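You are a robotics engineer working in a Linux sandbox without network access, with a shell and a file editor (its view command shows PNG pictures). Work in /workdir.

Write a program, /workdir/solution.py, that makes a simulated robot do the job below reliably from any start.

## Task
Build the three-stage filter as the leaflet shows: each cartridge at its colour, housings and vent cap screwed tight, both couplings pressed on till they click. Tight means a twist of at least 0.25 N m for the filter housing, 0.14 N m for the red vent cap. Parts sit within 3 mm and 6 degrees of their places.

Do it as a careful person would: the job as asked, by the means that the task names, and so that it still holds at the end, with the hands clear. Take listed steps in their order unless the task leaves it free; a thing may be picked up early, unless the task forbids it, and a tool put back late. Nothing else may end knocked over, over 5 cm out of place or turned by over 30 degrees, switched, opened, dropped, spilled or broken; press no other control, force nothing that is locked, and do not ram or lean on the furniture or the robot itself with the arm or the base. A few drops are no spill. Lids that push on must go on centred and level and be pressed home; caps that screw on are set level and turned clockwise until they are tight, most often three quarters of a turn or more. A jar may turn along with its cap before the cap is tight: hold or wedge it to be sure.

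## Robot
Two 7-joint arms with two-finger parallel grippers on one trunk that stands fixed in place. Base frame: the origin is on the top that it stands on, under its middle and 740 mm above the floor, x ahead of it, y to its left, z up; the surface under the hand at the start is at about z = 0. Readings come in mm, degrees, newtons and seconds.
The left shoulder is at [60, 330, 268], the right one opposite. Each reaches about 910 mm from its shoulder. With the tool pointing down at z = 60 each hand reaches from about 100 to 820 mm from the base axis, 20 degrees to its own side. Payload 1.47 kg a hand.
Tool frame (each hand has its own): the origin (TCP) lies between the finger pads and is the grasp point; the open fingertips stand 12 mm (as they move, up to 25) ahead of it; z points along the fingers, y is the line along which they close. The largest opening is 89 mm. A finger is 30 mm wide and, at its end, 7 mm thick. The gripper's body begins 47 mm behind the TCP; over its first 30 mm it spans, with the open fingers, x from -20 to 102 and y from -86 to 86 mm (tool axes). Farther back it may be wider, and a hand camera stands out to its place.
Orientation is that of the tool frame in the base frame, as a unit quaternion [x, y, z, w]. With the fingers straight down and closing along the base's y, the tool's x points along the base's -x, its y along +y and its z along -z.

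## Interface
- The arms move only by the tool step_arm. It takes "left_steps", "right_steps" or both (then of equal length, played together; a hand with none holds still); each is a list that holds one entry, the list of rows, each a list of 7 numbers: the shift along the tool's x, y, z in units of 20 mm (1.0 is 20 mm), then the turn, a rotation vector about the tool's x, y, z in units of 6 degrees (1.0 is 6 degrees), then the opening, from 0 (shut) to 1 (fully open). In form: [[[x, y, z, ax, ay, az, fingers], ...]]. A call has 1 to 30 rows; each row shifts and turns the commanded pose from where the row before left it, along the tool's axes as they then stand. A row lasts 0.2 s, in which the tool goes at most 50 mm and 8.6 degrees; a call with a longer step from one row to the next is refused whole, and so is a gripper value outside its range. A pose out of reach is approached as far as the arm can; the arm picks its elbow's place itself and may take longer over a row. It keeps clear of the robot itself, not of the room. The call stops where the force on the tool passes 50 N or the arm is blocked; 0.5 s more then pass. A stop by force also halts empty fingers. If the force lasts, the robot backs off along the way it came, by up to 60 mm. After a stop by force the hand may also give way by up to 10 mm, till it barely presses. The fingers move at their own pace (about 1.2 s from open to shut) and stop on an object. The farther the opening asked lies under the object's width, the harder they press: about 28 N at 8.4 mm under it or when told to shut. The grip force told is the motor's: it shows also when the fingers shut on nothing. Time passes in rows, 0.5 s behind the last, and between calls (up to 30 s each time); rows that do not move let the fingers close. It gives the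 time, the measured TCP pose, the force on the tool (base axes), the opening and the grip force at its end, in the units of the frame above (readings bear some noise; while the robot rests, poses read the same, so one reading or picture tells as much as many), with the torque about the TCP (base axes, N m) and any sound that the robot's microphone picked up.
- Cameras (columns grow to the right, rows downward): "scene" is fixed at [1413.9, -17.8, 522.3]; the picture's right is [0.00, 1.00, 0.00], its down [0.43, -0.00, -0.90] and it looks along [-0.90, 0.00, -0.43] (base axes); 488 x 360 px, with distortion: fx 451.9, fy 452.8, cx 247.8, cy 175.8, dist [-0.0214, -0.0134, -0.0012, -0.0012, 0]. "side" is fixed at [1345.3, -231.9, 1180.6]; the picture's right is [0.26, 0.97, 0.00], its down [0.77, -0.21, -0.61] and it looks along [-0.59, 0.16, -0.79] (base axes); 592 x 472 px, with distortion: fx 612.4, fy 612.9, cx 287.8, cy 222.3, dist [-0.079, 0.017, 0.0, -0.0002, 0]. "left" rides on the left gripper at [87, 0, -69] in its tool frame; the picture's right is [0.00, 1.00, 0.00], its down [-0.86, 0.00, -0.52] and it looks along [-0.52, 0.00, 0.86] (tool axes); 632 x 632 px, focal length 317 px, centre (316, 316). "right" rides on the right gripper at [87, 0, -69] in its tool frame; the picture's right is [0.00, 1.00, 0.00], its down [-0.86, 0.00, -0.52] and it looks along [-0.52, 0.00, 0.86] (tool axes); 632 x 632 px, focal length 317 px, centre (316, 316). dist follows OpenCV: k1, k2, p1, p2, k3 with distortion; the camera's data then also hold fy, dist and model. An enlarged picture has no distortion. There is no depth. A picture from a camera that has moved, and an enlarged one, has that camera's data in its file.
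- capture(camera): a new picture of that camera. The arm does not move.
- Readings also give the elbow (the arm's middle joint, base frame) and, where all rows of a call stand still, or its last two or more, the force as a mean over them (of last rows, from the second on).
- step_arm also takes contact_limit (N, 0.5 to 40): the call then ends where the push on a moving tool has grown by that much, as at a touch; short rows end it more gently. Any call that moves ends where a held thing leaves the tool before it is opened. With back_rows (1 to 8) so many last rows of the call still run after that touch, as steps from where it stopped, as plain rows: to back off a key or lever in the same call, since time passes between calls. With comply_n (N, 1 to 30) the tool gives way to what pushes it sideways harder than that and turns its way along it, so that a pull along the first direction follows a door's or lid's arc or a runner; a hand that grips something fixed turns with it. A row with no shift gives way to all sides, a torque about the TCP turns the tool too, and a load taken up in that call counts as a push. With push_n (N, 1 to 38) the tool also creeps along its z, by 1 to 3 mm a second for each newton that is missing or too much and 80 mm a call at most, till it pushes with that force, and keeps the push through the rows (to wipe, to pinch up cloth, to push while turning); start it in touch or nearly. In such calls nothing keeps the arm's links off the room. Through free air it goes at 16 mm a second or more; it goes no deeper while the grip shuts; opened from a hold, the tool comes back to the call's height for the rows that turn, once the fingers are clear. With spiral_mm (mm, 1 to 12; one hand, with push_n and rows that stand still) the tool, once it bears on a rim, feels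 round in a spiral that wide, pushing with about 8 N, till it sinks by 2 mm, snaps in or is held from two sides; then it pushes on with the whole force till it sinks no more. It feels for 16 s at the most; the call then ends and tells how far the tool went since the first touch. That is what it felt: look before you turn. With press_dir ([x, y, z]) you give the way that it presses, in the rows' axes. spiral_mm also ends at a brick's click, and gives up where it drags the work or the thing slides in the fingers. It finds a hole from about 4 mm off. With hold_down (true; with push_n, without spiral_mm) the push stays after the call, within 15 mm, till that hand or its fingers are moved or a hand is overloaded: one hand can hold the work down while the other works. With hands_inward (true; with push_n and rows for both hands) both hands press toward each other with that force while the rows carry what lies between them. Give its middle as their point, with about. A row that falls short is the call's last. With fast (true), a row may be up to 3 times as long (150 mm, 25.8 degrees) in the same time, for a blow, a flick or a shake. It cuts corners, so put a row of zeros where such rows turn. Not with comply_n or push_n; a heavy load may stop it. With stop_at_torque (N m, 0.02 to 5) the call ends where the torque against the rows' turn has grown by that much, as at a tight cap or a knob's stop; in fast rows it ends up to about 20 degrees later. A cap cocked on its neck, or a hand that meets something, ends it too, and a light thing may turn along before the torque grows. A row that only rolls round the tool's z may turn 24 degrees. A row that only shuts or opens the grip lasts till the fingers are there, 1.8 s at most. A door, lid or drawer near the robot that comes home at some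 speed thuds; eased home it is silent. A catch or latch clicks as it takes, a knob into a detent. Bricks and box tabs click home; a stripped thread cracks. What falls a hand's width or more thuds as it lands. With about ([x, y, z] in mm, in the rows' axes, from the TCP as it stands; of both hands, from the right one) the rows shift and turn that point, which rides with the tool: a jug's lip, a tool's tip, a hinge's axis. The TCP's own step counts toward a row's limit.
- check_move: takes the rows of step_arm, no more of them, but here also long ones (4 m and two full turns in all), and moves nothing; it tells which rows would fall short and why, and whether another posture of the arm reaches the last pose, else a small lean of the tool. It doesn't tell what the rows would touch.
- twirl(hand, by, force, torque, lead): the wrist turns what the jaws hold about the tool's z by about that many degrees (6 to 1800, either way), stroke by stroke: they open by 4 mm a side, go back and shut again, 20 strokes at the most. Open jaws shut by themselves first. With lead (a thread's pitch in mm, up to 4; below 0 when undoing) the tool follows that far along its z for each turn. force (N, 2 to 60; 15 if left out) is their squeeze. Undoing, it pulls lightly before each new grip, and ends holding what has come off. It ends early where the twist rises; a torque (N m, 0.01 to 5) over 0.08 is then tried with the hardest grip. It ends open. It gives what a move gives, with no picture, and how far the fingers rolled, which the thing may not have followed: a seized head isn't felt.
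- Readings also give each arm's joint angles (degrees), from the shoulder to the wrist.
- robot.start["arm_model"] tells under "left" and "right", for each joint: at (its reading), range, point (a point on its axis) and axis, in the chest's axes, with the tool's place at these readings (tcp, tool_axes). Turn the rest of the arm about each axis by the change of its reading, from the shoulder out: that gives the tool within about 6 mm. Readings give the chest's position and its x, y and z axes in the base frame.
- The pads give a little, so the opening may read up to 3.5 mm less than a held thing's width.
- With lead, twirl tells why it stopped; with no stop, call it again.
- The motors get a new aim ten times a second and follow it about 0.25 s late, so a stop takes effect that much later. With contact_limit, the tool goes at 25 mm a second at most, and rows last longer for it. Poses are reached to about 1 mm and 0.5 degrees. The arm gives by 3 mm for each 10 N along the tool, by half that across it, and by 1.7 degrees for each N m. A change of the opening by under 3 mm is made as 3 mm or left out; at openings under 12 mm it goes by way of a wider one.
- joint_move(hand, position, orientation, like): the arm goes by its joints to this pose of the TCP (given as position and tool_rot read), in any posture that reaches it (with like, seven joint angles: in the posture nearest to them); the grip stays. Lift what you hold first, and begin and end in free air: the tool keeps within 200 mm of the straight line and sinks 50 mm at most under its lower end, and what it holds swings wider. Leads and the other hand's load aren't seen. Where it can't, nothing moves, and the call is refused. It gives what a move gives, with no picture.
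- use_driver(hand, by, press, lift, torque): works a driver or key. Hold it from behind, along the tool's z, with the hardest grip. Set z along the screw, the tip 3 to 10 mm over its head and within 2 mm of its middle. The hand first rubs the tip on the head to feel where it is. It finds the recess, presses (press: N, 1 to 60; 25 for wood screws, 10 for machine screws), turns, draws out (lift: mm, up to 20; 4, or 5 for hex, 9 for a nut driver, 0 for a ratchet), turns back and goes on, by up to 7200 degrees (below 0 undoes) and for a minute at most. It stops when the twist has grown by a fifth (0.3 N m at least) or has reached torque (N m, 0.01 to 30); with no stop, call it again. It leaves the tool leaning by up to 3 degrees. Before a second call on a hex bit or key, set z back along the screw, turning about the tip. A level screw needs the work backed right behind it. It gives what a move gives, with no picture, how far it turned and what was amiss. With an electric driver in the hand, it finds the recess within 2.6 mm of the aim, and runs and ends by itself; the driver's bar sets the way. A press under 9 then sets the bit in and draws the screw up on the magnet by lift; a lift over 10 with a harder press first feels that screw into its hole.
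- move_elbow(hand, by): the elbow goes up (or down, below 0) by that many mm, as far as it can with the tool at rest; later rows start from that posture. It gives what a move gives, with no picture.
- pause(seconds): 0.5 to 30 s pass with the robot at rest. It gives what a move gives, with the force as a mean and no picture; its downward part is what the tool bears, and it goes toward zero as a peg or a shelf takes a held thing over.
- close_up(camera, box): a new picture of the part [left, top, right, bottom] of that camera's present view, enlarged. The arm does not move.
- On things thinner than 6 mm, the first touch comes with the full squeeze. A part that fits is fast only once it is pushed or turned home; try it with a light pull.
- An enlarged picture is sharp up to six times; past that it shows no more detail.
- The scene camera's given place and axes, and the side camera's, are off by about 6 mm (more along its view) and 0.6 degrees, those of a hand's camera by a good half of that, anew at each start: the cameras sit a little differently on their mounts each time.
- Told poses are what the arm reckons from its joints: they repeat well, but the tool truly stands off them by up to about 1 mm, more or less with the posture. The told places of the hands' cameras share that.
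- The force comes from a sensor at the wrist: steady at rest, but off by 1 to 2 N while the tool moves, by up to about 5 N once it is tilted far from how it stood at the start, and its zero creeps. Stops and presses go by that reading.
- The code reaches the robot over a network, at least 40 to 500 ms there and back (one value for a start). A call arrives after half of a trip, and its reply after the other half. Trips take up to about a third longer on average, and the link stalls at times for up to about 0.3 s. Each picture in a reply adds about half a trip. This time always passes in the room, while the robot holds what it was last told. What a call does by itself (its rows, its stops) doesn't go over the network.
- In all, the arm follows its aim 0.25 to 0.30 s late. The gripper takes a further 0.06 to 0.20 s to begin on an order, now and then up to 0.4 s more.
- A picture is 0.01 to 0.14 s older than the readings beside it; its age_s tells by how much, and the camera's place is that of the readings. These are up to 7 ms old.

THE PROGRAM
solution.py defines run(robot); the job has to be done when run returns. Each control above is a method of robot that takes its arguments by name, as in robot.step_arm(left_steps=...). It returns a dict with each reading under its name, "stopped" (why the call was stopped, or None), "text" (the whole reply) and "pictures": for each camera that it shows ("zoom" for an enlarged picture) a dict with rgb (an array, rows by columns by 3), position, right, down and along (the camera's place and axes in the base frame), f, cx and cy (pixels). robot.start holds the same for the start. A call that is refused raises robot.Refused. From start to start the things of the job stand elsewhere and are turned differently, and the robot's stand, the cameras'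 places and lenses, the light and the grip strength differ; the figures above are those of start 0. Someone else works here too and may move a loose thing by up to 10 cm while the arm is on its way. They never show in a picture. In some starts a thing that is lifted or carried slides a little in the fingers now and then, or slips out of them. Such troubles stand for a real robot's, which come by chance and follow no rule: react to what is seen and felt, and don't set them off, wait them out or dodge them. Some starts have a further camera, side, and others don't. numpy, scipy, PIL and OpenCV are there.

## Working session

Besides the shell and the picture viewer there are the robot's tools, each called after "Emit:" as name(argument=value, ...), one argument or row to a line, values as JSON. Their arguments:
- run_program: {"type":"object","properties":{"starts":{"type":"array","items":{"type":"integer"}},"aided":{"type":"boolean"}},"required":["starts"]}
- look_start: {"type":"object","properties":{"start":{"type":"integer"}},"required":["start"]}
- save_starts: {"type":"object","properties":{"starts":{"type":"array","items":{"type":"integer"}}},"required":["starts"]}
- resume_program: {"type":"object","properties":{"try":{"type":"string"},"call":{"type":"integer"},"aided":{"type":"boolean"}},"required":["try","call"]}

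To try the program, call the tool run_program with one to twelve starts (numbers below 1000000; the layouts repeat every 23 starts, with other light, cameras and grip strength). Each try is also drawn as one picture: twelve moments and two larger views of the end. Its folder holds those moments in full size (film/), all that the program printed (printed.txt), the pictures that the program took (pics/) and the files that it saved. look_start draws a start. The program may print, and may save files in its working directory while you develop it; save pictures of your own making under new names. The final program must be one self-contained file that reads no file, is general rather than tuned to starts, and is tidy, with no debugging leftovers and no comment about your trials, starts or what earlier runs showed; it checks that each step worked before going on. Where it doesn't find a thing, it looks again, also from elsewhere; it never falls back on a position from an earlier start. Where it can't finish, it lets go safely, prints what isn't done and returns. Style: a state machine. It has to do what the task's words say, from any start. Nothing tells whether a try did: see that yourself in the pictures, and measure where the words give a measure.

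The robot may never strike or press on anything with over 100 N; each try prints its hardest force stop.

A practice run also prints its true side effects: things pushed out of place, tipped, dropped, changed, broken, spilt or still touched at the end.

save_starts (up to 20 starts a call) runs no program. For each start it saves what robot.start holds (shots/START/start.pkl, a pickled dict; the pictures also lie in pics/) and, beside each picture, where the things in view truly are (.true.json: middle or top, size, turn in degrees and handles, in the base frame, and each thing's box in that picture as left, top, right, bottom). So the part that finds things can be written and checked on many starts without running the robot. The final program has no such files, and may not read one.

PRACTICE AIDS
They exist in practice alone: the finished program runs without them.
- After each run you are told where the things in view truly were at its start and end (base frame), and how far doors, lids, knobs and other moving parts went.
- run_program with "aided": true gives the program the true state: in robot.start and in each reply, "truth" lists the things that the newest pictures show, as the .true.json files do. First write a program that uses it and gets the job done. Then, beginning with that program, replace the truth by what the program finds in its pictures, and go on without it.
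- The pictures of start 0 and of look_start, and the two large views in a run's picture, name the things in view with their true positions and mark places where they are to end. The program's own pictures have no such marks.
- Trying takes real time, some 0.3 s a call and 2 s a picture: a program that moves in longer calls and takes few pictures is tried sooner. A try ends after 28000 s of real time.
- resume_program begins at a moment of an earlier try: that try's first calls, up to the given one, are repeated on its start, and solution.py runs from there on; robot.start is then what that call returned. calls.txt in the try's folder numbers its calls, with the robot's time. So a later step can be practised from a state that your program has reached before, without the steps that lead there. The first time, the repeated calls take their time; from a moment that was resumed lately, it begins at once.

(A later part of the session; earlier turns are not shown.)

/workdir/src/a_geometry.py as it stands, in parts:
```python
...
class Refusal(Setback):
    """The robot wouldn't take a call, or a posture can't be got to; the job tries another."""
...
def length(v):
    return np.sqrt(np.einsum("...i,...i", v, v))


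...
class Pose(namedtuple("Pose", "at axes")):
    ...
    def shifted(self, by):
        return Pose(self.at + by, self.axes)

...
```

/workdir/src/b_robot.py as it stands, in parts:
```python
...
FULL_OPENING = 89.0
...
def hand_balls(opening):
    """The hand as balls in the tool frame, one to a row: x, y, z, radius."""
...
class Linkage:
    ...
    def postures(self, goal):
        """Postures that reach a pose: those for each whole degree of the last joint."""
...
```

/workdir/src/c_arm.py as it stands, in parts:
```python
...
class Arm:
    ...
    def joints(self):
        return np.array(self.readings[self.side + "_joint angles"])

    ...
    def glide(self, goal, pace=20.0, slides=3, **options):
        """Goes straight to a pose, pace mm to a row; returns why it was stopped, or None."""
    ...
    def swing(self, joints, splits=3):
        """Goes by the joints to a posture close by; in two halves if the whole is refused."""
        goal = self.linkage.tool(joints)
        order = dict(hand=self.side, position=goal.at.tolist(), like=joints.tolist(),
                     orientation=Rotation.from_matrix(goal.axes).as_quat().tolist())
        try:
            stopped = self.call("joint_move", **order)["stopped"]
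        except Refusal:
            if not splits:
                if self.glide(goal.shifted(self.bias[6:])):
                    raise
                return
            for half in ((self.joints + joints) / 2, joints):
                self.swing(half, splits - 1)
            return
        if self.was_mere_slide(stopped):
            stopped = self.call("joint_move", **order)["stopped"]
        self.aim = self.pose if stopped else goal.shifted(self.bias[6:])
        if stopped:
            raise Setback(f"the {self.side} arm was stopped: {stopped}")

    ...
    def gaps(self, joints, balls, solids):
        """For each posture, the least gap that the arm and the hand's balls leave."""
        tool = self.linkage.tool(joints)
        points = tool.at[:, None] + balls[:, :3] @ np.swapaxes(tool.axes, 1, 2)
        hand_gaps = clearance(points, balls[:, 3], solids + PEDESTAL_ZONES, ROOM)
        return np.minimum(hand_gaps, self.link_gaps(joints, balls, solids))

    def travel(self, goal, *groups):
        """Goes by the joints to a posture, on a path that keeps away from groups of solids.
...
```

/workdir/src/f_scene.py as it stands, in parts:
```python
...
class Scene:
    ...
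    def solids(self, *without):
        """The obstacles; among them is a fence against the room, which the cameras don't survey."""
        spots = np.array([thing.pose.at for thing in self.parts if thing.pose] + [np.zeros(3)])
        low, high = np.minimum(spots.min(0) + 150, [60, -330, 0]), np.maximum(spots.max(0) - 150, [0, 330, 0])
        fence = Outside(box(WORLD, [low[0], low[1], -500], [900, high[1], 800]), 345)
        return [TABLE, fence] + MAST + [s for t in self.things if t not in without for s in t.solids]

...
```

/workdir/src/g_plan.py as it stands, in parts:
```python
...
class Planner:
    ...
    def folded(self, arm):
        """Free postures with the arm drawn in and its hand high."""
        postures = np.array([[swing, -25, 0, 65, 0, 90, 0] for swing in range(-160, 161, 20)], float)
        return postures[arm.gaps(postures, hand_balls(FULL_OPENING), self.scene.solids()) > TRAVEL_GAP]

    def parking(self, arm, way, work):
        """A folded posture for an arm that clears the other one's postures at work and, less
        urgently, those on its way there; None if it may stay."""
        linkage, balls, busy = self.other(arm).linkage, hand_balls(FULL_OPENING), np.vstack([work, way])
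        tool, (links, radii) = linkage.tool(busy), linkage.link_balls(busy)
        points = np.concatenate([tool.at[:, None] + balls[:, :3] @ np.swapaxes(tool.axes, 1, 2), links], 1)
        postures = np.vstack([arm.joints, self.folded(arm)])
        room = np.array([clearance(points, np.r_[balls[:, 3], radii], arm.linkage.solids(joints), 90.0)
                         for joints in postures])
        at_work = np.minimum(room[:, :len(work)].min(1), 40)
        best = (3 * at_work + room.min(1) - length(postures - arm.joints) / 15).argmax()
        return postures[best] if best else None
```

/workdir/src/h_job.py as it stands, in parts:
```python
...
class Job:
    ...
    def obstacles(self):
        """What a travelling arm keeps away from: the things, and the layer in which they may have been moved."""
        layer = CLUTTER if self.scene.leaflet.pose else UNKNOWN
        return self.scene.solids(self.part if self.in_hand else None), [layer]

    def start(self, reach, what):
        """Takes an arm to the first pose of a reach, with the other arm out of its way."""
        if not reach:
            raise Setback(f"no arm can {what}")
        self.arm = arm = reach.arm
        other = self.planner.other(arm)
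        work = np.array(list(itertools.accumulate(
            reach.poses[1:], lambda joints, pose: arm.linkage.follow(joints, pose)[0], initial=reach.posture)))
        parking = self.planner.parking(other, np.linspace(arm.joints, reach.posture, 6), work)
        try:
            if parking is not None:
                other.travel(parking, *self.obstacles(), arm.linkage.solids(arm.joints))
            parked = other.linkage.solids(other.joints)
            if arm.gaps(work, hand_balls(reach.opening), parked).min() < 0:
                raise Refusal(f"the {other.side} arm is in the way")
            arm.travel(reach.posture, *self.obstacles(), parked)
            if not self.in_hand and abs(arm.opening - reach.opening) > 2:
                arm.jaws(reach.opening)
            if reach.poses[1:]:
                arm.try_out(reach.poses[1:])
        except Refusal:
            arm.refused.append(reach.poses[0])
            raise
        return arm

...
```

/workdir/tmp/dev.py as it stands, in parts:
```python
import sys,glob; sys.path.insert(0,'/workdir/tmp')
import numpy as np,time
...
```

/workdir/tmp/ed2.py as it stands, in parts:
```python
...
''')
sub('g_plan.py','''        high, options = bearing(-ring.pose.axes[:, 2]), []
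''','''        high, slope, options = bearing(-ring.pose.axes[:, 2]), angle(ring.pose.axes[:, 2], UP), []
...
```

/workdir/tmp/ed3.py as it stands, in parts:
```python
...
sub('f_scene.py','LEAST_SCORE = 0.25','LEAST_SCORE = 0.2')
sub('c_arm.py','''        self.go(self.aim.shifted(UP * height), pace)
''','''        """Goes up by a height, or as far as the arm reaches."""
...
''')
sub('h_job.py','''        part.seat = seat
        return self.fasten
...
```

Emit:
run_program(
  starts=[118,141,130,109,111,117],
  aided=true,
)

```text
start 118: the program ran to its end; ended at 1632 s after 711 calls; force stops 0; side effects: none; picture: runs/070_start118/film.png
truly, at the start (base frame, mm): red seal ring middle [455.0, -114.0, 21.0], turned -4.0 degrees; white sediment cartridge middle [213.0, -120.0, 42.0], turned 8.0 degrees; red seal ring middle [540.0, -119.0, 21.0], turned -4.0 degrees; black carbon cartridge middle [343.0, -222.0, 42.0], turned -57.0 degrees; red seal ring middle [624.0, -124.0, 21.0], turned -4.0 degrees; orange ceramic cartridge middle [179.0, -246.0, 42.0], turned -153.0 degrees; filter housing middle [888.0, 122.0, 29.0], turned 88.0 degrees; filter housing middle [855.0, -180.0, 29.0], turned 21.0 degrees; filter housing middle [813.0, -45.0, 29.0], turned -111.0 degrees; blue hose coupling middle [280.0, -83.0, 13.0], turned -75.0 degrees; green hose coupling middle [120.0, -59.0, 13.0], turned -12.0 degrees; red vent cap middle [700.0, -214.0, 10.0], turned -36.0 degrees; seal board middle [540.0, -119.0, 11.0], turned -4.0 degrees; filter leaflet middle [539.0, 170.0, 133.0], turned 7.0 degrees
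truly, at the end (base frame, mm): red seal ring middle [590.0, -10.0, 37.0], turned -47.0 degrees; white sediment cartridge middle [409.0, -10.0, 93.0], turned 8.0 degrees; red seal ring middle [500.0, -10.0, 37.0], turned -46.0 degrees; black carbon cartridge middle [499.0, -10.0, 93.0], turned -57.0 degrees; red seal ring middle [410.0, -9.0, 37.0], turned -52.0 degrees; orange ceramic cartridge middle [590.0, -10.0, 93.0], turned 134.0 degrees; filter housing middle [907.0, 118.0, 29.0], turned -12.0 degrees; filter housing middle [500.0, -10.0, 96.0], turned -41.0 degrees; filter housing middle [410.0, -10.0, 96.0], turned -80.0 degrees; blue hose coupling middle [280.0, -83.0, 13.0], turned -75.0 degrees; green hose coupling middle [120.0, -59.0, 13.0], turned -12.0 degrees; red vent cap middle [657.0, 10.0, 56.0], turned 45.0 degrees
fetch: the fingers didn't get the housing
roll_closer: no arm can reach the housing
roll_closer: no arm can reach the housing
roll_closer: no arm can reach the housing
roll_closer: no arm can reach the housing
roll_closer: no arm can reach the housing
roll_closer: no arm can reach the housing
roll_closer: no arm can reach the housing
roll_closer: no arm can reach the housing
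not done: the housing at (90.0, 0.0) on the manifold
not done: the blue coupling at (-200.0, -12.0) on the manifold
not done: the green coupling at (200.0, -12.0) on the manifold

start 141: the program ran to its end; ended at 1713 s after 864 calls; force stops 1, the hardest at 69 N; side effects: none; picture: runs/070_start141/film.png
truly, at the start (base frame, mm): red seal ring middle [455.0, -114.0, 21.0], turned -4.0 degrees; white sediment cartridge middle [213.0, -120.0, 42.0], turned 8.0 degrees; red seal ring middle [540.0, -119.0, 21.0], turned -4.0 degrees; black carbon cartridge middle [343.0, -222.0, 42.0], turned -57.0 degrees; red seal ring middle [624.0, -124.0, 21.0], turned -4.0 degrees; orange ceramic cartridge middle [179.0, -246.0, 42.0], turned -153.0 degrees; filter housing middle [888.0, 122.0, 29.0], turned 88.0 degrees; filter housing middle [855.0, -179.0, 29.0], turned 21.0 degrees; filter housing middle [813.0, -45.0, 29.0], turned -111.0 degrees; blue hose coupling middle [280.0, -83.0, 13.0], turned -75.0 degrees; green hose coupling middle [120.0, -59.0, 13.0], turned -12.0 degrees; red vent cap middle [700.0, -214.0, 10.0], turned -36.0 degrees; filter leaflet middle [539.0, 170.0, 133.0], turned 7.0 degrees; seal board middle [540.0, -119.0, 11.0], turned -4.0 degrees
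truly, at the end (base frame, mm): red seal ring middle [410.0, -10.0, 37.0], turned -44.0 degrees; white sediment cartridge middle [410.0, -10.0, 93.0], turned 9.0 degrees; red seal ring middle [590.0, -10.0, 37.0], turned 164.0 degrees; black carbon cartridge middle [500.0, -10.0, 93.0], turned -55.0 degrees; red seal ring middle [500.0, -10.0, 37.0], turned -99.0 degrees; orange ceramic cartridge middle [590.0, -10.0, 93.0], turned 134.0 degrees; filter housing middle [888.0, 122.0, 29.0], turned 88.0 degrees; filter housing middle [500.0, -10.0, 105.0], turned -108.0 degrees; filter housing middle [410.0, -10.0, 96.0], turned 113.0 degrees; blue hose coupling middle [280.0, -83.0, 13.0], turned -75.0 degrees; green hose coupling middle [120.0, -59.0, 13.0], turned -12.0 degrees; red vent cap middle [657.0, 10.0, 56.0], turned 59.0 degrees
fetch: the vent cap isn't where it was
fetch: the white cartridge isn't where it was
fetch: the black cartridge isn't where it was
fetch: the left arm was stopped: stopped (left hand): the force on the tool passed its limit at 69 N (the readings are from after the stop) (hand on the other arm); the commanded pose is now the measured one
roll_closer: no arm can reach the white cartridge
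fetch: the white cartridge isn't where it was
screw_tight: the left hand was stopped: stopped in row 13 (left hand): the force on the tool changed by as much as was asked; the commanded pose now lies on the row's line, as far along as the tool got
screw_tight: the left hand was stopped: stopped in row 13 (left hand): the force on the tool changed by as much as was asked; the commanded pose now lies on the row's line, as far along as the tool got
screw_tight: the left hand was stopped: stopped in row 13 (left hand): the force on the tool changed by as much as was asked; the commanded pose now lies on the row's line, as far along as the tool got
screw_tight: the left hand was stopped: stopped in row 13 (left hand): the force on the tool changed by as much as was asked; the commanded pose now lies on the row's line, as far along as the tool got
screw_tight: the left hand was stopped: stopped in row 13 (left hand): the force on the tool changed by as much as was asked; the commanded pose now lies on the row's line, as far along as the tool got
not done: the housing at (0.0, 0.0) on the manifold
not done: the housing at (90.0, 0.0) on the manifold
not done: the blue coupling at (-200.0, -12.0) on the manifold
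not done: the green coupling at (200.0, -12.0) on the manifold

start 130: the program ran to its end; ended at 1883 s after 776 calls; force stops 0; side effects: none; picture: runs/070_start130/film.png
truly, at the start (base frame, mm): red seal ring middle [234.0, 364.0, 21.0], turned -129.0 degrees; white sediment cartridge middle [509.0, 470.0, 42.0], turned 140.0 degrees; red seal ring middle [180.0, 298.0, 21.0], turned -129.0 degrees; black carbon cartridge middle [318.0, 468.0, 42.0], turned -7.0 degrees; red seal ring middle [127.0, 232.0, 21.0], turned -129.0 degrees; orange ceramic cartridge middle [408.0, 376.0, 42.0], turned -155.0 degrees; filter housing middle [153.0, -94.0, 57.0], turned -132.0 degrees; filter housing middle [-92.0, 146.0, 29.0], turned -119.0 degrees; filter housing middle [65.0, 95.0, 29.0], turned -30.0 degrees; blue hose coupling middle [442.0, 433.0, 13.0], turned 55.0 degrees; green hose coupling middle [574.0, 433.0, 24.0], turned -101.0 degrees; red vent cap middle [130.0, 130.0, 10.0], turned -23.0 degrees; filter leaflet middle [430.0, 28.0, 133.0], turned -144.0 degrees; seal board middle [180.0, 298.0, 11.0], turned -129.0 degrees
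truly, at the end (base frame, mm): red seal ring middle [339.0, 212.0, 37.0], turned -162.0 degrees; white sediment cartridge middle [339.0, 212.0, 93.0], turned 139.0 degrees; red seal ring middle [275.0, 149.0, 37.0], turned 136.0 degrees; black carbon cartridge middle [275.0, 148.0, 93.0], turned -4.0 degrees; red seal ring middle [212.0, 85.0, 37.0], turned 158.0 degrees; orange ceramic cartridge middle [212.0, 85.0, 93.0], turned -157.0 degrees; filter housing middle [276.0, 148.0, 96.0], turned 158.0 degrees; filter housing middle [212.0, 85.0, 96.0], turned -137.0 degrees; filter housing middle [339.0, 212.0, 96.0], turned 110.0 degrees; blue hose coupling middle [408.0, 298.0, 63.0], turned 103.0 degrees; green hose coupling middle [126.0, 16.0, 63.0], turned 6.0 degrees; red vent cap middle [179.0, 23.0, 56.0], turned -3.0 degrees
fetch: the left arm finds no free path

start 109: the program ran to its end; ended at 1709 s after 789 calls; force stops 0; side effects: none; picture: runs/070_start109/film.png
truly, at the start (base frame, mm): red seal ring middle [547.0, 160.0, 21.0], turned -160.0 degrees; white sediment cartridge middle [849.0, 127.0, 42.0], turned -164.0 degrees; red seal ring middle [467.0, 131.0, 21.0], turned -160.0 degrees; black carbon cartridge middle [687.0, 222.0, 42.0], turned -122.0 degrees; red seal ring middle [387.0, 103.0, 21.0], turned -160.0 degrees; orange ceramic cartridge middle [712.0, 102.0, 42.0], turned -45.0 degrees; filter housing middle [131.0, 4.0, 29.0], turned -161.0 degrees; filter housing middle [60.0, 175.0, 29.0], turned 87.0 degrees; filter housing middle [232.0, 148.0, 29.0], turned 104.0 degrees; blue hose coupling middle [767.0, -71.0, 13.0], turned -161.0 degrees; green hose coupling middle [828.0,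 -13.0, 24.0], turned -160.0 degrees; red vent cap middle [402.0, 262.0, 10.0], turned -100.0 degrees; filter leaflet middle [460.0, -192.0, 133.0], turned 160.0 degrees; seal board middle [467.0, 131.0, 11.0], turned -160.0 degrees
truly, at the end (base frame, mm): red seal ring middle [410.0, 10.0, 37.0], turned 109.0 degrees; white sediment cartridge middle [590.0, 10.0, 93.0], turned 122.0 degrees; red seal ring middle [590.0, 10.0, 37.0], turned 123.0 degrees; black carbon cartridge middle [499.0, 10.0, 93.0], turned -122.0 degrees; red seal ring middle [500.0, 11.0, 37.0], turned 114.0 degrees; orange ceramic cartridge middle [410.0, 11.0, 93.0], turned 33.0 degrees; filter housing middle [410.0, 10.0, 96.0], turned 118.0 degrees; filter housing middle [500.0, 10.0, 96.0], turned 55.0 degrees; filter housing middle [590.0, 10.0, 96.0], turned -178.0 degrees; blue hose coupling middle [700.0, 22.0, 63.0], turned -110.0 degrees; green hose coupling middle [300.0, 22.0, 63.0], turned -69.0 degrees; red vent cap middle [343.0, -10.0, 56.0], turned -83.0 degrees

start 111: the program ran to its end; ended at 2136 s after 935 calls; force stops 0; side effects: none; picture: runs/070_start111/film.png
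truly, at the start (base frame, mm): red seal ring middle [245.0, -189.0, 21.0], turned -44.0 degrees; white sediment cartridge middle [106.0, 162.0, 42.0], turned 151.0 degrees; red seal ring middle [306.0, -248.0, 21.0], turned -44.0 degrees; black carbon cartridge middle [101.0, -187.0, 42.0], turned -87.0 degrees; red seal ring middle [368.0, -306.0, 21.0], turned -44.0 degrees; orange ceramic cartridge middle [141.0, -17.0, 42.0], turned 119.0 degrees; filter housing middle [672.0, -436.0, 29.0], turned 89.0 degrees; filter housing middle [550.0, -524.0, 29.0], turned -110.0 degrees; filter housing middle [406.0, -494.0, 29.0], turned -107.0 degrees; blue hose coupling middle [158.0, 104.0, 13.0], turned 102.0 degrees; green hose coupling middle [243.0, 56.0, 13.0], turned 143.0 degrees; red vent cap middle [359.0, -422.0, 10.0], turned 120.0 degrees; filter leaflet middle [565.0, 31.0, 133.0], turned -46.0 degrees; seal board middle [306.0, -248.0, 11.0], turned -44.0 degrees
truly, at the end (base frame, mm): red seal ring middle [283.0, -85.0, 37.0], turned -133.0 degrees; white sediment cartridge middle [283.0, -84.0, 93.0], turned 45.0 degrees; red seal ring middle [347.0, -149.0, 37.0], turned -90.0 degrees; black carbon cartridge middle [346.0, -148.0, 93.0], turned -115.0 degrees; red seal ring middle [410.0, -212.0, 37.0], turned -140.0 degrees; orange ceramic cartridge middle [410.0, -212.0, 93.0], turned 13.0 degrees; filter housing middle [410.0, -212.0, 96.0], turned -70.0 degrees; filter housing middle [283.0, -85.0, 96.0], turned -111.0 degrees; filter housing middle [347.0, -148.0, 96.0], turned 14.0 degrees; blue hose coupling middle [197.0, -16.0, 63.0], turned 90.0 degrees; green hose coupling middle [479.0, -298.0, 63.0], turned -60.0 degrees;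 red vent cap middle [472.0, -245.0, 56.0], turned 112.0 degrees
fetch_ring: the ring doesn't lean on its peg
fetch_ring: the fingers didn't get the seal ring
inspect: the seal ring is gone
fetch: the right hand was stopped: stopped in row 14 (right hand): the force on the tool changed by as much as was asked; the commanded pose now lies on the row's line, as far along as the tool got

start 117: the program ran to its end; ended at 1797 s after 791 calls; force stops 0; side effects: none; picture: runs/070_start117/film.png
truly, at the start (base frame, mm): red seal ring middle [598.0, 151.0, 21.0], turned -161.0 degrees; white sediment cartridge middle [877.0, 76.0, 42.0], turned 177.0 degrees; red seal ring middle [518.0, 123.0, 21.0], turned -161.0 degrees; black carbon cartridge middle [668.0, 257.0, 42.0], turned -148.0 degrees; red seal ring middle [437.0, 96.0, 21.0], turned -161.0 degrees; orange ceramic cartridge middle [748.0, 137.0, 42.0], turned 112.0 degrees; filter housing middle [208.0, -166.0, 29.0], turned -85.0 degrees; filter housing middle [164.0, -14.0, 29.0], turned -47.0 degrees; filter housing middle [278.0, 122.0, 29.0], turned 172.0 degrees; blue hose coupling middle [798.0, 202.0, 13.0], turned -100.0 degrees; green hose coupling middle [741.0, -96.0, 24.0], turned -178.0 degrees; red vent cap middle [389.0, 278.0, 10.0], turned -46.0 degrees; filter leaflet middle [495.0, -148.0, 133.0], turned 175.0 degrees; seal board middle [518.0, 123.0, 11.0], turned -161.0 degrees
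truly, at the end (base frame, mm): red seal ring middle [500.0, 11.0, 37.0], turned 108.0 degrees; white sediment cartridge middle [590.0, 10.0, 93.0], turned 148.0 degrees; red seal ring middle [590.0, 11.0, 37.0], turned 112.0 degrees; black carbon cartridge middle [499.0, 10.0, 93.0], turned -148.0 degrees; red seal ring middle [410.0, 11.0, 37.0], turned 101.0 degrees; orange ceramic cartridge middle [410.0, 11.0, 93.0], turned -144.0 degrees; filter housing middle [500.0, 10.0, 96.0], turned 86.0 degrees; filter housing middle [410.0, 10.0, 96.0], turned 109.0 degrees; filter housing middle [590.0, 10.0, 96.0], turned 164.0 degrees; blue hose coupling middle [700.0, 22.0, 63.0], turned 93.0 degrees; green hose coupling middle [300.0, 23.0, 63.0], turned 150.0 degrees; red vent cap middle [343.0, -10.0, 56.0], turned 94.0 degrees
```

```bash
cd /workdir; cp -r src tmp/src_bak_070; grep -v -E "^    #" runs/070_start141/log.txt | grep -E "ok=False|SETBACK|manifold|plan|_fetch |_inspect|\('" | cut -c1-330 | head -50
```

```text
  manifold [504.6 -23.9   0. ] 0.06 [[-2.63, -0.66, -0.0, 0.39, 0.24, -0.15, 0.11, 0.33, -0.35], [2.3, 1.39, -1.67, -0.39, 0.41, 0.13, -0.06, -0.27, -0.64]] missing ['vent cap', 'blue coupling']
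  manifold [502.5 -15.3   0. ] -0.06 [[-0.31, -5.46, -4.15, 0.03, -0.38, -0.16, -0.67, 3.2, -0.2], [-2.85, 1.34, -1.87, -0.66, 0.21, -0.05, 0.68, -3.23, -0.76]] missing []
   [('leafl', '[   4.6   13.8 -133. ]'), ('seal ', '[  2.   -6.8 -11. ]'), ('seal ', '[ 2.3 -5.6  0.3]'), ('seal ', '[ 2.7 -6.3  0.3]'), ('seal ', '[ 2.1 -6.1  0.3]'), ('housi', '[ 2.9 -4.8 -0.5] '), ('housi', '[ 3.7 -4.5 -0.5] '), ('housi', '[ 5.8 13.4 -0.5] '), ('orang', '[ 2.3 -5.9  0. ]'), ('black', '[ 2.1 -5.6  0. ]'), ('wh
  001_inspect vent cap ok=True sc=0.45 at [ 708.2 -211.1   10. ] tilt 0.0 moved [-0.  0.  0.] 0.0 err [8.2 2.9 0. ] ttilt 0
  plan vent cap right slant 15 stop None 2s
  002_fetch vent cap ok=False sc=0.07 at [ 708.2 -211.1   10. ] tilt 0.0 moved [0. 0. 0.] 0.0 err [8.2 2.9 0. ] ttilt 0
SETBACK the vent cap isn't where it was
  003_inspect vent cap ok=True sc=0.68 at [ 702.5 -218.8   10. ] tilt 0.0 moved [-0.1 -0.1  0. ] 0.0 err [ 2.5 -4.8  0. ] ttilt 0
  plan vent cap right slant 15 stop None 2s
  004_fetch vent cap ok=True sc=0.83 at [ 702.7 -219.2   10. ] tilt 0.0 moved [ 0.2 -0.4  0. ] 0.0 err [ 2.7 -5.2  0. ] ttilt 0
  030_inspect white cartridge ok=True sc=0.46 at [ 214.5 -123.5   42. ] tilt 0.0 moved [0.3 0.1 0. ] 0.0 err [ 1.5 -3.5  0. ] ttilt 0
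  031_inspect white cartridge ok=True sc=0.46 at [ 214.5 -123.5   42. ] tilt 0.0 moved [-0.1 -0.   0. ] 0.0 err [ 1.5 -3.5  0. ] ttilt 0
  032_inspect black cartridge ok=True sc=0.40 at [ 345.1 -225.4   42. ] tilt 0.0 moved [-0.1  0.   0. ] 0.0 err [ 2.1 -3.4  0. ] ttilt 0
  033_inspect black cartridge ok=True sc=0.40 at [ 345.1 -225.4   42. ] tilt 0.0 moved [-0. -0.  0.] 0.0 err [ 2.1 -3.4  0. ] ttilt 0
  034_inspect orange cartridge ok=True sc=0.51 at [ 181.2 -251.    42. ] tilt 0.0 moved [ 0.  -0.1  0. ] 0.0 err [ 2.2 -5.   0. ] ttilt 0
  035_inspect orange cartridge ok=True sc=0.51 at [ 181. -251.   42.] tilt 0.0 moved [-0.1  0.   0. ] 0.0 err [ 2. -5.  0.] ttilt 0
  plan white cartridge left slant 0 stop None 0s
  036_fetch white cartridge ok=False sc=0.06 at [ 214.5 -123.5   42. ] tilt 0.0 moved [0. 0. 0.] 0.0 err [ 1.5 -3.5  0. ] ttilt 0
SETBACK the white cartridge isn't where it was
  037_inspect white cartridge ok=True sc=0.28 at [ 214.7 -124.8   42. ] tilt 0.0 moved [-0.1 -0.1  0. ] 0.0 err [ 1.7 -4.8  0. ] ttilt 0
  038_inspect white cartridge ok=True sc=0.28 at [ 214.7 -124.9   42. ] tilt 180.0 moved [-0.  -0.1  0. ] 0.0 err [ 1.7 -4.9  0. ] ttilt 0
  plan black cartridge left slant 0 stop None 1s
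  039_fetch black cartridge ok=False sc=0.04 at [ 345.1 -225.4   42. ] tilt 0.0 moved [0. 0. 0.] 0.0 err [ 2.1 -3.4  0. ] ttilt 0
SETBACK the black cartridge isn't where it was
  040_inspect black cartridge ok=True sc=0.63 at [ 345.6 -226.1   42. ] tilt 0.0 moved [0.2 0.2 0. ] 0.0 err [ 2.6 -4.1  0. ] ttilt 0
  041_inspect black cartridge ok=True sc=0.64 at [ 345.6 -226.2   42. ] tilt 0.0 moved [-0.  -0.1  0. ] 0.0 err [ 2.6 -4.2  0. ] ttilt 0
  plan black cartridge left slant 0 stop None 1s
  042_fetch black cartridge ok=False sc=0.04 at [ 345.6 -226.2   42. ] tilt 0.0 moved [0. 0. 0.] 0.0 err [ 2.6 -4.2  0. ] ttilt 0
  044_check black cartridge ok=False sc=0.09 at [502.5 -15.3  93. ] tilt 0.0 moved [0. 0. 0.] 0.0 err [ 2.5 -5.3 -0. ] ttilt 0
  plan orange cartridge left slant 0 stop None 1s
SETBACK the left arm was stopped: stopped (left hand): the force on the tool passed its limit at 69 N (the readings are from after the stop) (hand on the other arm); the commanded pose is now the measured one
  046_inspect orange cartridge ok=True sc=0.65 at [ 181.1 -250.7   42. ] tilt 0.0 moved [-0.  -0.1  0. ] 0.0 err [ 2.1 -4.7  0. ] ttilt 0
  047_inspect orange cartridge ok=True sc=0.64 at [ 181.2 -250.7   42. ] tilt 0.0 moved [ 0.  -0.1  0. ] 0.0 err [ 2.2 -4.7  0. ] ttilt 0
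  plan orange cartridge left slant 0 stop None 1s
  048_fetch orange cartridge ok=True sc=0.48 at [ 171.6 -246.7   42. ] tilt 0.0 moved [-9.6  4.   0. ] 0.0 err [-7.4 -0.7  0. ] ttilt 0
  050_check orange cartridge ok=False sc=0.02 at [592.5 -15.4  93. ] tilt 0.0 moved [0. 0. 0.] 0.0 err [ 2.5 -5.4 -0. ] ttilt 0
SETBACK no arm can reach the white cartridge
  053_inspect white cartridge ok=True sc=0.44 at [ 214.5 -123.5   42. ] tilt 0.0 moved [ 0.3 -0.   0. ] 0.0 err [ 1.5 -3.5  0. ] ttilt 0
  054_inspect white cartridge ok=True sc=0.45 at [ 214.6 -123.5   42. ] tilt 0.0 moved [0.1 0.  0. ] 0.0 err [ 1.6 -3.5  0. ] ttilt 0
  plan white cartridge left slant 0 stop None 0s
  055_fetch white cartridge ok=False sc=0.05 at [ 214.6 -123.5   42. ] tilt 0.0 moved [0. 0. 0.] 0.0 err [ 1.6 -3.5  0. ] ttilt 0
SETBACK the white cartridge isn't where it was
  056_inspect white cartridge ok=True sc=0.45 at [ 214.2 -123.3   42. ] tilt 0.0 moved [-0.   0.1  0. ] 0.0 err [ 1.2 -3.3  0. ] ttilt 0
  057_inspect white cartridge ok=True sc=0.45 at [ 214.1 -123.2   42. ] tilt 0.0 moved [-0.1  0.1  0. ] 0.0 err [ 1.1 -3.2  0. ] ttilt 0
  plan white cartridge left slant 0 stop None 0s
  058_fetch white cartridge ok=False sc=0.04 at [ 214.1 -123.2   42. ] tilt 0.0 moved [0. 0. 0.] 0.0 err [ 1.1 -3.2  0. ] ttilt 0
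  060_check white cartridge ok=False sc=0.06 at [412.5 -15.2  93. ] tilt 0.0 moved [0. 0. 0.] 0.0 err [ 2.5 -5.2 -0. ] ttilt 0
  062_inspect housing ok=True sc=0.66 at [ 857.8 -184.1   28.5] tilt 90.0 moved [ 0. -0.  0.] 0.0 err [ 2.8 -5.1 -0.5] ttilt 90
  063_inspect housing ok=True sc=0.63 at [816.2 -49.   28.5] tilt 90.0 moved [-0.  -0.4  0. ] 0.2 err [ 3.2 -4.  -0.5] ttilt 90
  064_inspect housing ok=True sc=0.64 at [892.  118.1  28.5] tilt 90.0 moved [-0.1 -0.   0. ] 0.0 err [ 4.  -3.9 -0.5] ttilt 90
```

```bash
cd /workdir; grep -B16 -A4 "hand on the other arm); the" runs/070_start141/log.txt | cut -c1-170 | head -24; echo; grep -B22 -m1 "SETBACK the left hand was stopped: stopped in row 13" runs/070_start141/log.txt | cut -c1-150
```

```text
  045_check black cartridge ok=True sc=0.41 at [502.8 -14.4  90. ] tilt 0.3 moved [ 0.2  0.8 -3. ] 0.3 err [ 2.8 -4.4 -3. ] ttilt 0
choose call 466 t=899 cpu=74 wall=756 
  plan orange cartridge left slant 0 stop None 1s
fetch call 466 t=899 cpu=75 wall=757 orange cartridge
    #467 joint_move right [ 63.  -3.  -6.  72.  -5. 105. -30.] [316.  18. 515.] OFF [-14.2   0.2  13.5  -0.2   0.6   0.2  -0.7]
    #468 joint_move right [ 81. -19. -15.  42.  19. 144.  15.] [  87. -188.  693.]
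  REFUSED joint_move right [100. -25.   0.  65.   0.  90.   0.] [  4.  -12.4 767.5] L [77.4, -25.0, 0.9, 65.0, 1.6, 89.9, -1.0] R [80.8, -19.6, -14.5, 42.6, 18.3, 143.1, 
    #469 joint_move right [ 90. -22.  -7.  54.   9. 117.   8.] [ 68. -86. 725.]
  REFUSED joint_move right [100. -25.   0.  65.   0.  90.   0.] [  4.  -12.4 767.5] L [77.4, -25.0, 0.8, 65.0, 1.6, 90.0, -1.1] R [87.1, -22.0, -6.4, 53.7, 11.1, 116.8, 6
    #470 joint_move right [ 94. -24.  -3.  59.   6. 103.   3.] [ 43. -43. 744.]
  REFUSED joint_move right [100. -25.   0.  65.   0.  90.   0.] [  4.  -12.4 767.5] L [77.4, -25.0, 0.8, 65.0, 1.6, 90.0, -1.1] R [90.1, -23.4, -2.2, 59.2, 7.7, 103.7, 2.
  REFUSED joint_move right [ 95.  -24.2  -1.1  62.1   3.9  96.8   1. ] [ 25.3 -26.3 755.3] L [77.4, -25.0, 0.8, 65.0, 1.6, 90.0, -1.1] R [90.1, -23.4, -2.2, 59.2, 7.7, 10
    #471 step_arm right [ 25.6 -26.  755.4] F [0.5 1.  0.8] o 88.7  
  REFUSED joint_move right [100. -25.   0.  65.   0.  90.   0.] [  4.  -12.4 767.5] L [77.4, -25.0, 0.8, 65.0, 1.6, 90.0, -1.1] R [90.4, -24.0, 0.2, 61.7, 6.9, 97.3, -0.7
    #472 step_arm right [ 13.9 -14.7 763.6] F [ 14.  -10.9 -11.1] o 89.3  
    #473 joint_move left [ 71.  -2.  -4.  58.  -3.  89. -59.] [ 255. -118.  656.] OFF [  8.8 -18.8   1.4  -0.7   6.7   5.   47.3]
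    #473 joint_move left [115.2   8.7 777.4] F [-0.2 -1.  -1. ] o 88.7 stopped (left hand): the force on the tool passed its limit at 69 N (the readings are from after th
SETBACK the left arm was stopped: stopped (left hand): the force on the tool passed its limit at 69 N (the readings are from after the stop) (hand on the other arm); the 
recover call 473 t=916 cpu=79 wall=771 orange cartridge
    #474 step_arm left [116.    9.6 778.5] F [-1.   1.  -0.9] o 88.7  
    #475 step_arm left [116.1   9.6 797.6] F [-0.4  0.6 -1.1] o 88.7  
choose call 475 t=918 cpu=79 wall=772 

set_on_seat call 733 t=1487 cpu=118 wall=1225 housing
    #734 joint_move right [ -1. -12.   2. 139.  46.  63. -17.] [ 435. -189.  210.]
    #735 joint_move right [ 14.  -5.   6. 117.  44.  60. -74.] [487. -42. 315.]
    #736 joint_move right [  15.    2.    7.  120.   55.   53. -101.] [502. -20. 258.]
  072_set_on_seat housing sc=0.64>0.64 at [502.9 -19.1 231. ] tilt 0.3 moved [0. 0. 0.] 0.0 err [ 0.9 -5.1  2. ] ttilt 1
    #740 step_arm right [501.1 -17.2 248.4] F [ 0.2  1.6 -0.2] o 55.2  
    #741 step_arm right [501.6 -17.  232. ] F [ 0.1  1.4 -0.4] o 55.2  
    #742 step_arm right [501.9 -16.8 196.8] F [ 0.1  1.5 -0.4] o 55.2  
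    #743 step_arm right [501.6 -16.6 160.3] F [ 0.1  1.7 -0.3] o 55.2  
    #744 step_arm right [500.  -16.8 133.6] F [-2.8  1.4  0.9] o 55.2 stopped in row 24 (right hand): the force on the tool changed by as much as was 
    #745 step_arm right [500.  -16.8 133.6] F [-3.2  1.1  2.7] o 55.2  
    #746 step_arm right [500.  -16.8 133.6] F [-2.6  1.6  0.8] o 55.2  
    #747 step_arm right [500.  -16.8 133.6] F [-0.9  1.6  0.3] o 55.2  
    #748 step_arm right [499.9 -16.8 133.6] F [0.1 1.8 0.4] o 65.1  
    #749 step_arm right [499.6 -17.  260.5] F [0.2 1.8 0.3] o 65.1  
screw_tight call 749 t=1523 cpu=119 wall=1255 housing
    #750 joint_move right [ 16. -12.   5.  92.  27.  72. -50.] [488. -57. 534.]
    #751 joint_move right [ 20. -25.   0.  65.   0.  90.   0.] [ 363. -220.  768.]
    #752 joint_move left [29. -4.  0. 79.  0. 79. 26.] [515.  80. 532.]
    #753 joint_move left [38. 18.  0. 94. -0. 68. 53.] [503. -15. 231.]
    #755 step_arm left [502.8 -17.2 231.7] F [0.2 0.3 0.3] o 70.7  
    #756 step_arm left [503.5 -17.5 180.1] F [0.2 1.4 1.6] o 70.7 stopped in row 13 (left hand): the force on the tool changed by as much as was asked
SETBACK the left hand was stopped: stopped in row 13 (left hand): the force on the tool changed by as much as was asked; the commanded pose now lies o
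```

```bash
cd /workdir; python3 - <<'E'
import sys; sys.path.insert(0,'/workdir/tmp'); from ed import sub
sub('h_job.py','''            if parking is not None:
                other.travel(parking, *self.obstacles(), arm.linkage.solids(arm.joints))
            parked = other.linkage.solids(other.joints)
            if arm.gaps(work, hand_balls(reach.opening), parked).min() < 0:
                raise Refusal(f"the {other.side} arm is in the way")
            arm.travel(reach.posture, *self.obstacles(), parked)
''','''            if parking is not None:
                if other.gaps(parking[None], hand_balls(FULL_OPENING), arm.linkage.solids(arm.joints))[0] < 10:
                    self.fold(arm)
                self.travel(other, parking)
            if arm.gaps(work, hand_balls(reach.opening), other.linkage.solids(other.joints)).min() < 0:
                raise Refusal(f"the {other.side} arm is in the way")
            self.travel(arm, reach.posture)
''')
sub('h_job.py','''    def start(self, reach, what):
''','''    def travel(self, arm, posture):
        other = self.planner.other(arm)
        arm.travel(posture, *self.obstacles(), other.linkage.solids(other.joints))

    def fold(self, arm):
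        """Draws an arm in, with its hand high and about straight ahead."""
        self.travel(arm, min(self.planner.folded(arm), key=lambda joints: abs(joints[0]), default=arm.joints))

    def start(self, reach, what):
''')
sub('h_job.py','''            other = self.planner.other(arm)
            posture = min(self.planner.folded(arm), key=lambda joints: abs(joints[0]), default=arm.joints)
            arm.travel(posture, *self.obstacles(), other.linkage.solids(other.joints))
        return self.finish''','''            self.fold(arm)
        return self.finish''')
sub('c_arm.py','if self.glide(goal.shifted(self.bias[6:])):','if self.glide(goal.shifted(self.bias[6:]), contact_limit=8):')
sub('g_plan.py','''        best = (3 * at_work + room.min(1) - length(postures - arm.joints) / 15).argmax()
''','''        costs = length(postures - arm.joints) / 15 + np.maximum(postures[:, 0], 0) / 10
        costs[0] = 0
        best = (3 * at_work + room.min(1) - costs).argmax()
''')
E
cat src/d_vision.py; cat tmp/dev.py | head -20
```

```text
# ---------------------------------------------------------------- seeing

LENS = np.array([87.0, 0.0, -69.0])
FAR = 10000.0
# A bias is what an arm's readings are off by: its camera's shift and turn, then the arm's own shift.
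LIKELY_BIAS = np.array([3, 3, 3, 0.4, 0.4, 0.4, 1, 1, 1])


def hand_solids(tool, opening):
    """The parts of a hand that hide things from its camera."""
    y, tip = opening / 2, fingertip(opening)
    solids = [box(tool, [-30, -70, -150], [30, 70, -44])]
    for low, high in (([-17, y + 1, tip - 40], [17, y + 9, tip + 1]),
                      ([-10, y + 6, tip - 50], [10, y + 22, tip - 5]),
                      ([-17, y, -90], [17, 92, tip - 38])):
        solids.append(box(tool, low, high))
        solids.append(box(tool, [low[0], -high[1], low[2]], [high[0], -low[1], high[2]]))
    return solids


class View:
    """A picture from a hand's camera. All views of one arm share its bias."""

    def __init__(self, picture, bias, screens):
        axes = np.array([picture["right"], picture["down"], picture["along"]], float).T
        self.told = Pose(np.array(picture["position"], float), Rotation.from_matrix(axes).as_matrix())
        self.bias, self.focal = bias, picture["f"]
        self.centre = np.array([picture["cx"], picture["cy"]]) - 0.5
        self.size = np.array(picture["rgb"].shape[1::-1])
        self.screens, self.shadows, self.maps = screens, {}, {}
        self.hide_behind([])
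        logs = np.log(cv2.GaussianBlur(picture["rgb"].astype(np.float32), (0, 0), 0.8) + 8)
        red, green, blue = np.moveaxis(logs, -1, 0)
        self.tones = np.stack([red - green, blue - green, (red + green + blue) / 3])
        plain = (np.hypot(*self.tones[:2]) < 0.2) & (green > 4.2)
        if plain.mean() > 0.03:
            self.tones -= np.median(self.tones[:, plain], axis=1)[:, None, None]

    def camera(self, change=0.0):
        bias = self.bias + change
        return self.told.shifted(bias[6:]).then(Pose(bias[:3], turn(bias[3:6])))

    def hide_behind(self, solids):
        """From now on, what lies behind these solids or the robot counts as not seen."""
        rows, columns = np.indices(self.size[::-1] // 4 + 1) * 4 + 1.5
        rays = np.stack([columns - self.centre[0], rows - self.centre[1], 0 * rows + self.focal], -1)
        camera = self.camera()
        rays = rays / self.focal @ camera.axes.T
        self.shadows = {solid: self.shadows[solid] if solid in self.shadows
                        else np.float16(np.minimum(solid.ray_lengths(camera.at, rays), FAR))
                        for solid in self.screens + solids}
        self.depths = np.float32(np.min([np.full(rays.shape[:2], FAR, np.float16), *self.shadows.values()], 0))
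        self.maps.clear()

    def project(self, points, camera=None):
        """Pixels and depths of points."""
        local = (camera or self.camera()).local(points)
        depth = np.maximum(local[..., 2], 1.0)
        return local[..., :2] * (self.focal / depth)[..., None] + self.centre, depth

    def sees(self, pixels, depth):
        inside = ((pixels > 2) & (pixels < self.size - 3)).all(-1) & (depth > 1)
        return inside & (depth < self.read(self.depths, pixels / 4 - 0.4))

    @staticmethod
    def read(image, pixels):
        index = np.clip(pixels + 0.5, 0, np.array(image.shape[::-1]) - 1).astype(int)
        return image[index[..., 1], index[..., 0]]

    def map(self, colour):
        """How much each pixel has of a colour: about 0 on the table, 1 on that colour."""
        if colour not in self.maps:
            self.maps[colour] = np.float32(COLOURS[colour](*self.tones))
        return self.maps[colour]


def share(values):
    return np.clip(values, 0, 1)


def spread_out(values):
    return cv2.dilate(np.float32(values), np.ones((7, 7)))


def closed_up(values):
    return cv2.morphologyEx(np.float32(values), cv2.MORPH_CLOSE, np.ones((7, 7)))


COLOURS = {
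    "red": lambda r, b, tone: share((r + b) / 0.6),
    "blue": lambda r, b, tone: share((b - r) / 0.7),
    "green": lambda r, b, tone: share(np.minimum(-r, -b) / 0.22),
    "brass": lambda r, b, tone: share((-b - np.abs(r)) / 0.5),
    "orange": lambda r, b, tone: share(np.minimum(r, -b) / 0.4),
    "wood": lambda r, b, tone: share(np.minimum(r / 0.2, -b / 0.3)),
    "cream": lambda r, b, tone: (np.clip((r - b) / 0.15, -0.7, 1.4) * share((tone + 0.8) / 0.3)
                                 * (1 - spread_out(share((r - b - 0.45) / 0.2)))),
    "cool": lambda r, b, tone: (np.clip((b - r) / 0.13, -3, 3)
                                * (1 - spread_out(share((np.hypot(r, b) - 0.3) / 0.1)))),
    "light": lambda r, b, tone: np.clip(tone, -0.5, 0.8) / 0.35,
    "paper": lambda r, b, tone: closed_up(np.clip(tone, -0.5, 0.8) / 0.35),
    "dark": lambda r, b, tone: np.clip(-tone, -0.2, 1.5) / 0.6,
    "inlet": lambda r, b, tone: spread_out(share((b - r) / 0.7)) * spread_out(share((-b - np.abs(r)) / 0.5)),
}


class Band:
    """A coloured stretch of a round body. At a closed end, the end face has that colour too.
    It shows to an eye whose angle to the axis lies between the slants."""

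    def __init__(self, colour, low, high, radius, closed=(True, True), offset=(0, 0), slants=(0, 180)):
        self.colour, self.ends, self.radius = colour, (low, high), radius
        self.closed, self.offset, self.slants = closed, np.array([*offset, 0.0]), slants

    def outline(self, eye, count):
        """Points of the outline as seen from eyes, the way along it at each, and the way out."""
        eye = eye - self.offset
        middle = np.arctan2(eye[:, 1], eye[:, 0])[:, None]
        limb = np.arccos(np.minimum(self.radius / length(eye[:, :2]), 1))[:, None]
        steps = (np.arange(count) + 0.5) / count
        pieces = []
        for z, sign, closed in zip(self.ends, (-1, 1), self.closed):
            behind = (closed & (sign * (eye[:, 2] - z) > 0))[:, None]
            span = np.where(behind, 2 * np.pi - 2 * limb, 2 * limb)
            out = heading(np.degrees(middle + np.where(behind, limb, -limb) + span * steps))
            along = np.cross(UP, out) * (self.radius * span / count)[..., None]
            pieces.append((self.radius * out + z * UP, along, np.where(behind[..., None], out, sign * UP)))
        height = self.ends[1] - self.ends[0]
        steps = steps[::2] + 0.5 / count if height < self.radius else steps
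        for sign in (-1, 1):
            out = heading(np.degrees(middle + sign * limb + 0 * steps))
            points = self.radius * out + (self.ends[0] + height * steps)[:, None] * UP
            pieces.append((points, 0 * out + UP * height / len(steps) * (limb > 0)[..., None], out))
        points, along, out = (np.concatenate(piece, 1) for piece in zip(*pieces))
        slant = np.degrees(np.arctan2(length(eye[:, :2]), eye[:, 2] - self.ends[0]))[:, None, None]
        return points + self.offset, along * (self.slants[0] <= slant) * (slant <= self.slants[1]), out


class Face:
    """A coloured flat polygon that shows from one side."""

    def __init__(self, colour, corners, side):
        self.colour, self.corners, self.side = colour, np.array(corners, float), np.array(side, float)

    def outline(self, eye, count):
        edges = np.roll(self.corners, -1, 0) - self.corners
        counts = np.ceil(1.5 * count * length(edges) / length(edges).max()).astype(int)
        middle = self.corners.mean(0)
        points = np.vstack([corner + edge * ((np.arange(n) + 0.5) / n)[:, None]
                            for corner, edge, n in zip(self.corners, edges, counts)])
        shown = ((eye - middle) @ self.side > 0)[:, None, None]
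        along = np.repeat(edges / counts[:, None], counts, 0) * shown
        return points + 0 * along, along, points - middle + 0 * along


def trace(figure, at, axes, view, count):
    """A figure's outline in a view, for several poses: its points in the thing's frame, their
    pixels, outward normals, pixels to a mm, the length each stands for, and which ones show."""
    camera = view.camera()
    eye = np.einsum("nji,nj->ni", axes, camera.at - at)
    local, along, out = figure.outline(eye, count)
    normal = np.cross(along, unit(local - eye[:, None]))
    extent = length(normal)
    normal = unit(normal) * np.sign((normal * out).sum(-1))[..., None]
    back = np.swapaxes(axes, 1, 2)
    points = at[:, None] + local @ back
    pixels, depth = view.project(points, camera)
    outward = view.project(points + normal @ back, camera)[0] - pixels
    return local, pixels, unit(outward), length(outward), extent, view.sees(pixels, depth) & (extent > 0)


def evidence(figures, at, axes, views, margin, count=4):
    """For several poses, how clearly the pictures show the figures' outlines: 0 to 1."""
    total, weight = np.zeros(len(at)), np.zeros(len(at))
    for view in views:
        found, shown, whole = 0.0, 0.0, 1e-6
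        for figure in figures:
            _, pixels, normals, scale, extent, seen = trace(figure, at, axes, view, count)
            step = normals * np.maximum(margin * scale, 1.5)[..., None]
            image = view.map(figure.colour)
            contrast = np.clip(view.read(image, pixels - step) - view.read(image, pixels + step), -0.3, 1)
            found += (contrast * extent * seen).sum(1)
            shown += (extent * seen).sum(1)
            whole += extent.sum(1)
        total += found / whole
        weight += shown / whole
    return total / (weight + 0.15 * np.sqrt(len(views)))


def unevenness(view, face, radius):
    """How much a round face's colour varies in a view, apart from a steady shading."""
    spots = grid(*[np.linspace(-radius, radius, 17)] * 2, [0.0])
    pixels, depth = view.project(face.place(spots))
    seen = view.sees(pixels, depth) & (length(spots) < radius)
    tones = np.array([view.read(tone, pixels[seen]) for tone in view.tones]).T
    plane = spots[seen] + UP
    return np.sqrt(((tones - plane @ np.linalg.lstsq(plane, tones, rcond=None)[0]) ** 2).sum() / max(seen.sum(), 1))


def find_edges(figure, pose, view, reach):
    """Outline points (thing's frame), with normal, nearest colour edge and pixel noise of each."""
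    local, pixels, normals, scale, extent, seen = (
        v[0] for v in trace(figure, pose.at[None], pose.axes[None], view, 16))
    stride = np.maximum(reach * scale / 12, 0.45)
    offsets = np.arange(-16, 17)
    probes = np.float32(pixels[:, None] + (stride[:, None] * offsets)[..., None] * normals[:, None])
    profiles = cv2.remap(view.map(figure.colour), probes[..., 0], probes[..., 1], cv2.INTER_LINEAR,
                         borderMode=cv2.BORDER_REPLICATE)
    drop = -5.0 * gaussian_filter1d(profiles, 2.0, axis=1, order=1)
    best = (np.minimum(drop, 1.5) * np.exp(-(offsets / 18) ** 2))[:, 3:-3].argmax(1) + 3
    before, peak, after = (drop[np.arange(len(best)), best + k] for k in (-1, 0, 1))
    place = offsets[best] + np.clip(0.5 * (before - after) / (before - 2 * peak + after - 1e-9), -0.5, 0.5)
    good = seen & (peak > 0.2) & (peak >= np.maximum(before, after))
    noise = 2 * stride * np.sqrt(np.maximum(1, 12 * stride / np.maximum(extent * scale, 1e-3)))
    edges = pixels + (place * stride)[:, None] * normals
    return local[good], normals[good], edges[good], noise[good], 2 * stride[good]


def adjust(figures, pose, views, freedom, reaches, biases=()):
    """Shifts and turns a pose until the figures' outlines lie on the pictures' edges.

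    Each row of freedom is a likely error of the pose: a shift and a turn, in base axes.
    The given biases are corrected along with it, and the outlines may swell or shrink a little."""
    freedom, count = np.array(freedom, float), len(freedom)
    values = np.concatenate([np.zeros(count + 1), *(bias / LIKELY_BIAS for bias in biases)])

    def moved(values):
        change = values[:count] @ freedom
        return Pose(pose.at + change[:3], turn(change[3:]) @ pose.axes)

    def biases_in(values):
        return values[count + 1:].reshape(-1, len(LIKELY_BIAS)) * LIKELY_BIAS

    def misfits(values):
        now, tried = moved(values), biases_in(values)
        errors = []
        for view, (local, normals, edges, noise, tolerance) in zip(views, samples):
            change = sum(new - bias for new, bias in zip(tried, biases) if bias is view.bias)
            pixels, depth = view.project(now.place(local), view.camera(change))
            miss = ((pixels - edges) * normals).sum(1) + 0.3 * values[count] * view.focal / depth
            errors.append(np.sign(miss) * np.sqrt(np.log1p((miss / tolerance) ** 2)) * tolerance / noise)
        return np.concatenate(errors + [values])

    for reach in reaches:
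        samples = [[np.concatenate(v) for v in zip(*(find_edges(f, moved(values), view, reach) for f in figures))]
                   for view in views]
        values = least_squares(misfits, values, max_nfev=10).x
        for bias, new in zip(biases, biases_in(values)):
            bias[:] = new
    return moved(values)


def freedom(shift=0.0, lift=0.0, lean=0.0, spin=0.0):
    """Likely errors of a pose, for adjust."""
    rows = np.diag([shift, shift, lift, lean, lean, spin])
    return rows[rows.any(1)]


import sys,glob; sys.path.insert(0,'/workdir/tmp')
import numpy as np,time
np.set_printoptions(precision=1,suppress=True,linewidth=170)
exec(compile(''.join(open(f).read() for f in sorted(glob.glob('/workdir/src/*.py'))),'SRC','exec'))
import data
from mont import mont
def tool_of(p):
    A=np.array([p['right'],p['down'],p['along']]).T; C=np.array([[0,1,0],[-.8555,0,-.5177],[-.5177,0,.8555]]).T; R=A@C.T
    return Pose(np.array(p['position'])-R@LENS,R)
def views_of(D):
    M={'left':np.zeros(9),'right':np.zeros(9)}; V=[]
    for d in D:
        v=View(d[1],M[d[0]],hand_solids(tool_of(d[1]),89)+MAST); v.rgb=d[1]['rgb']; V.append(v)
    return V,M
def overlay(v,items,k=1,im=None):
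    im=cv2.resize(np.ascontiguousarray(v.rgb[...,::-1]),None,fx=k,fy=k,interpolation=cv2.INTER_CUBIC) if im is None else im
    for figs,pose in items:
        for f in figs:
            _,px,n,sc,ex,seen=trace(f,pose.at[None],pose.axes[None],v,16)
            for p in px[0][seen[0]]: cv2.circle(im,tuple((((p+.5)*k-.5)*16).astype(int)),16,(0,255,255),-1,cv2.LINE_AA,4)
```

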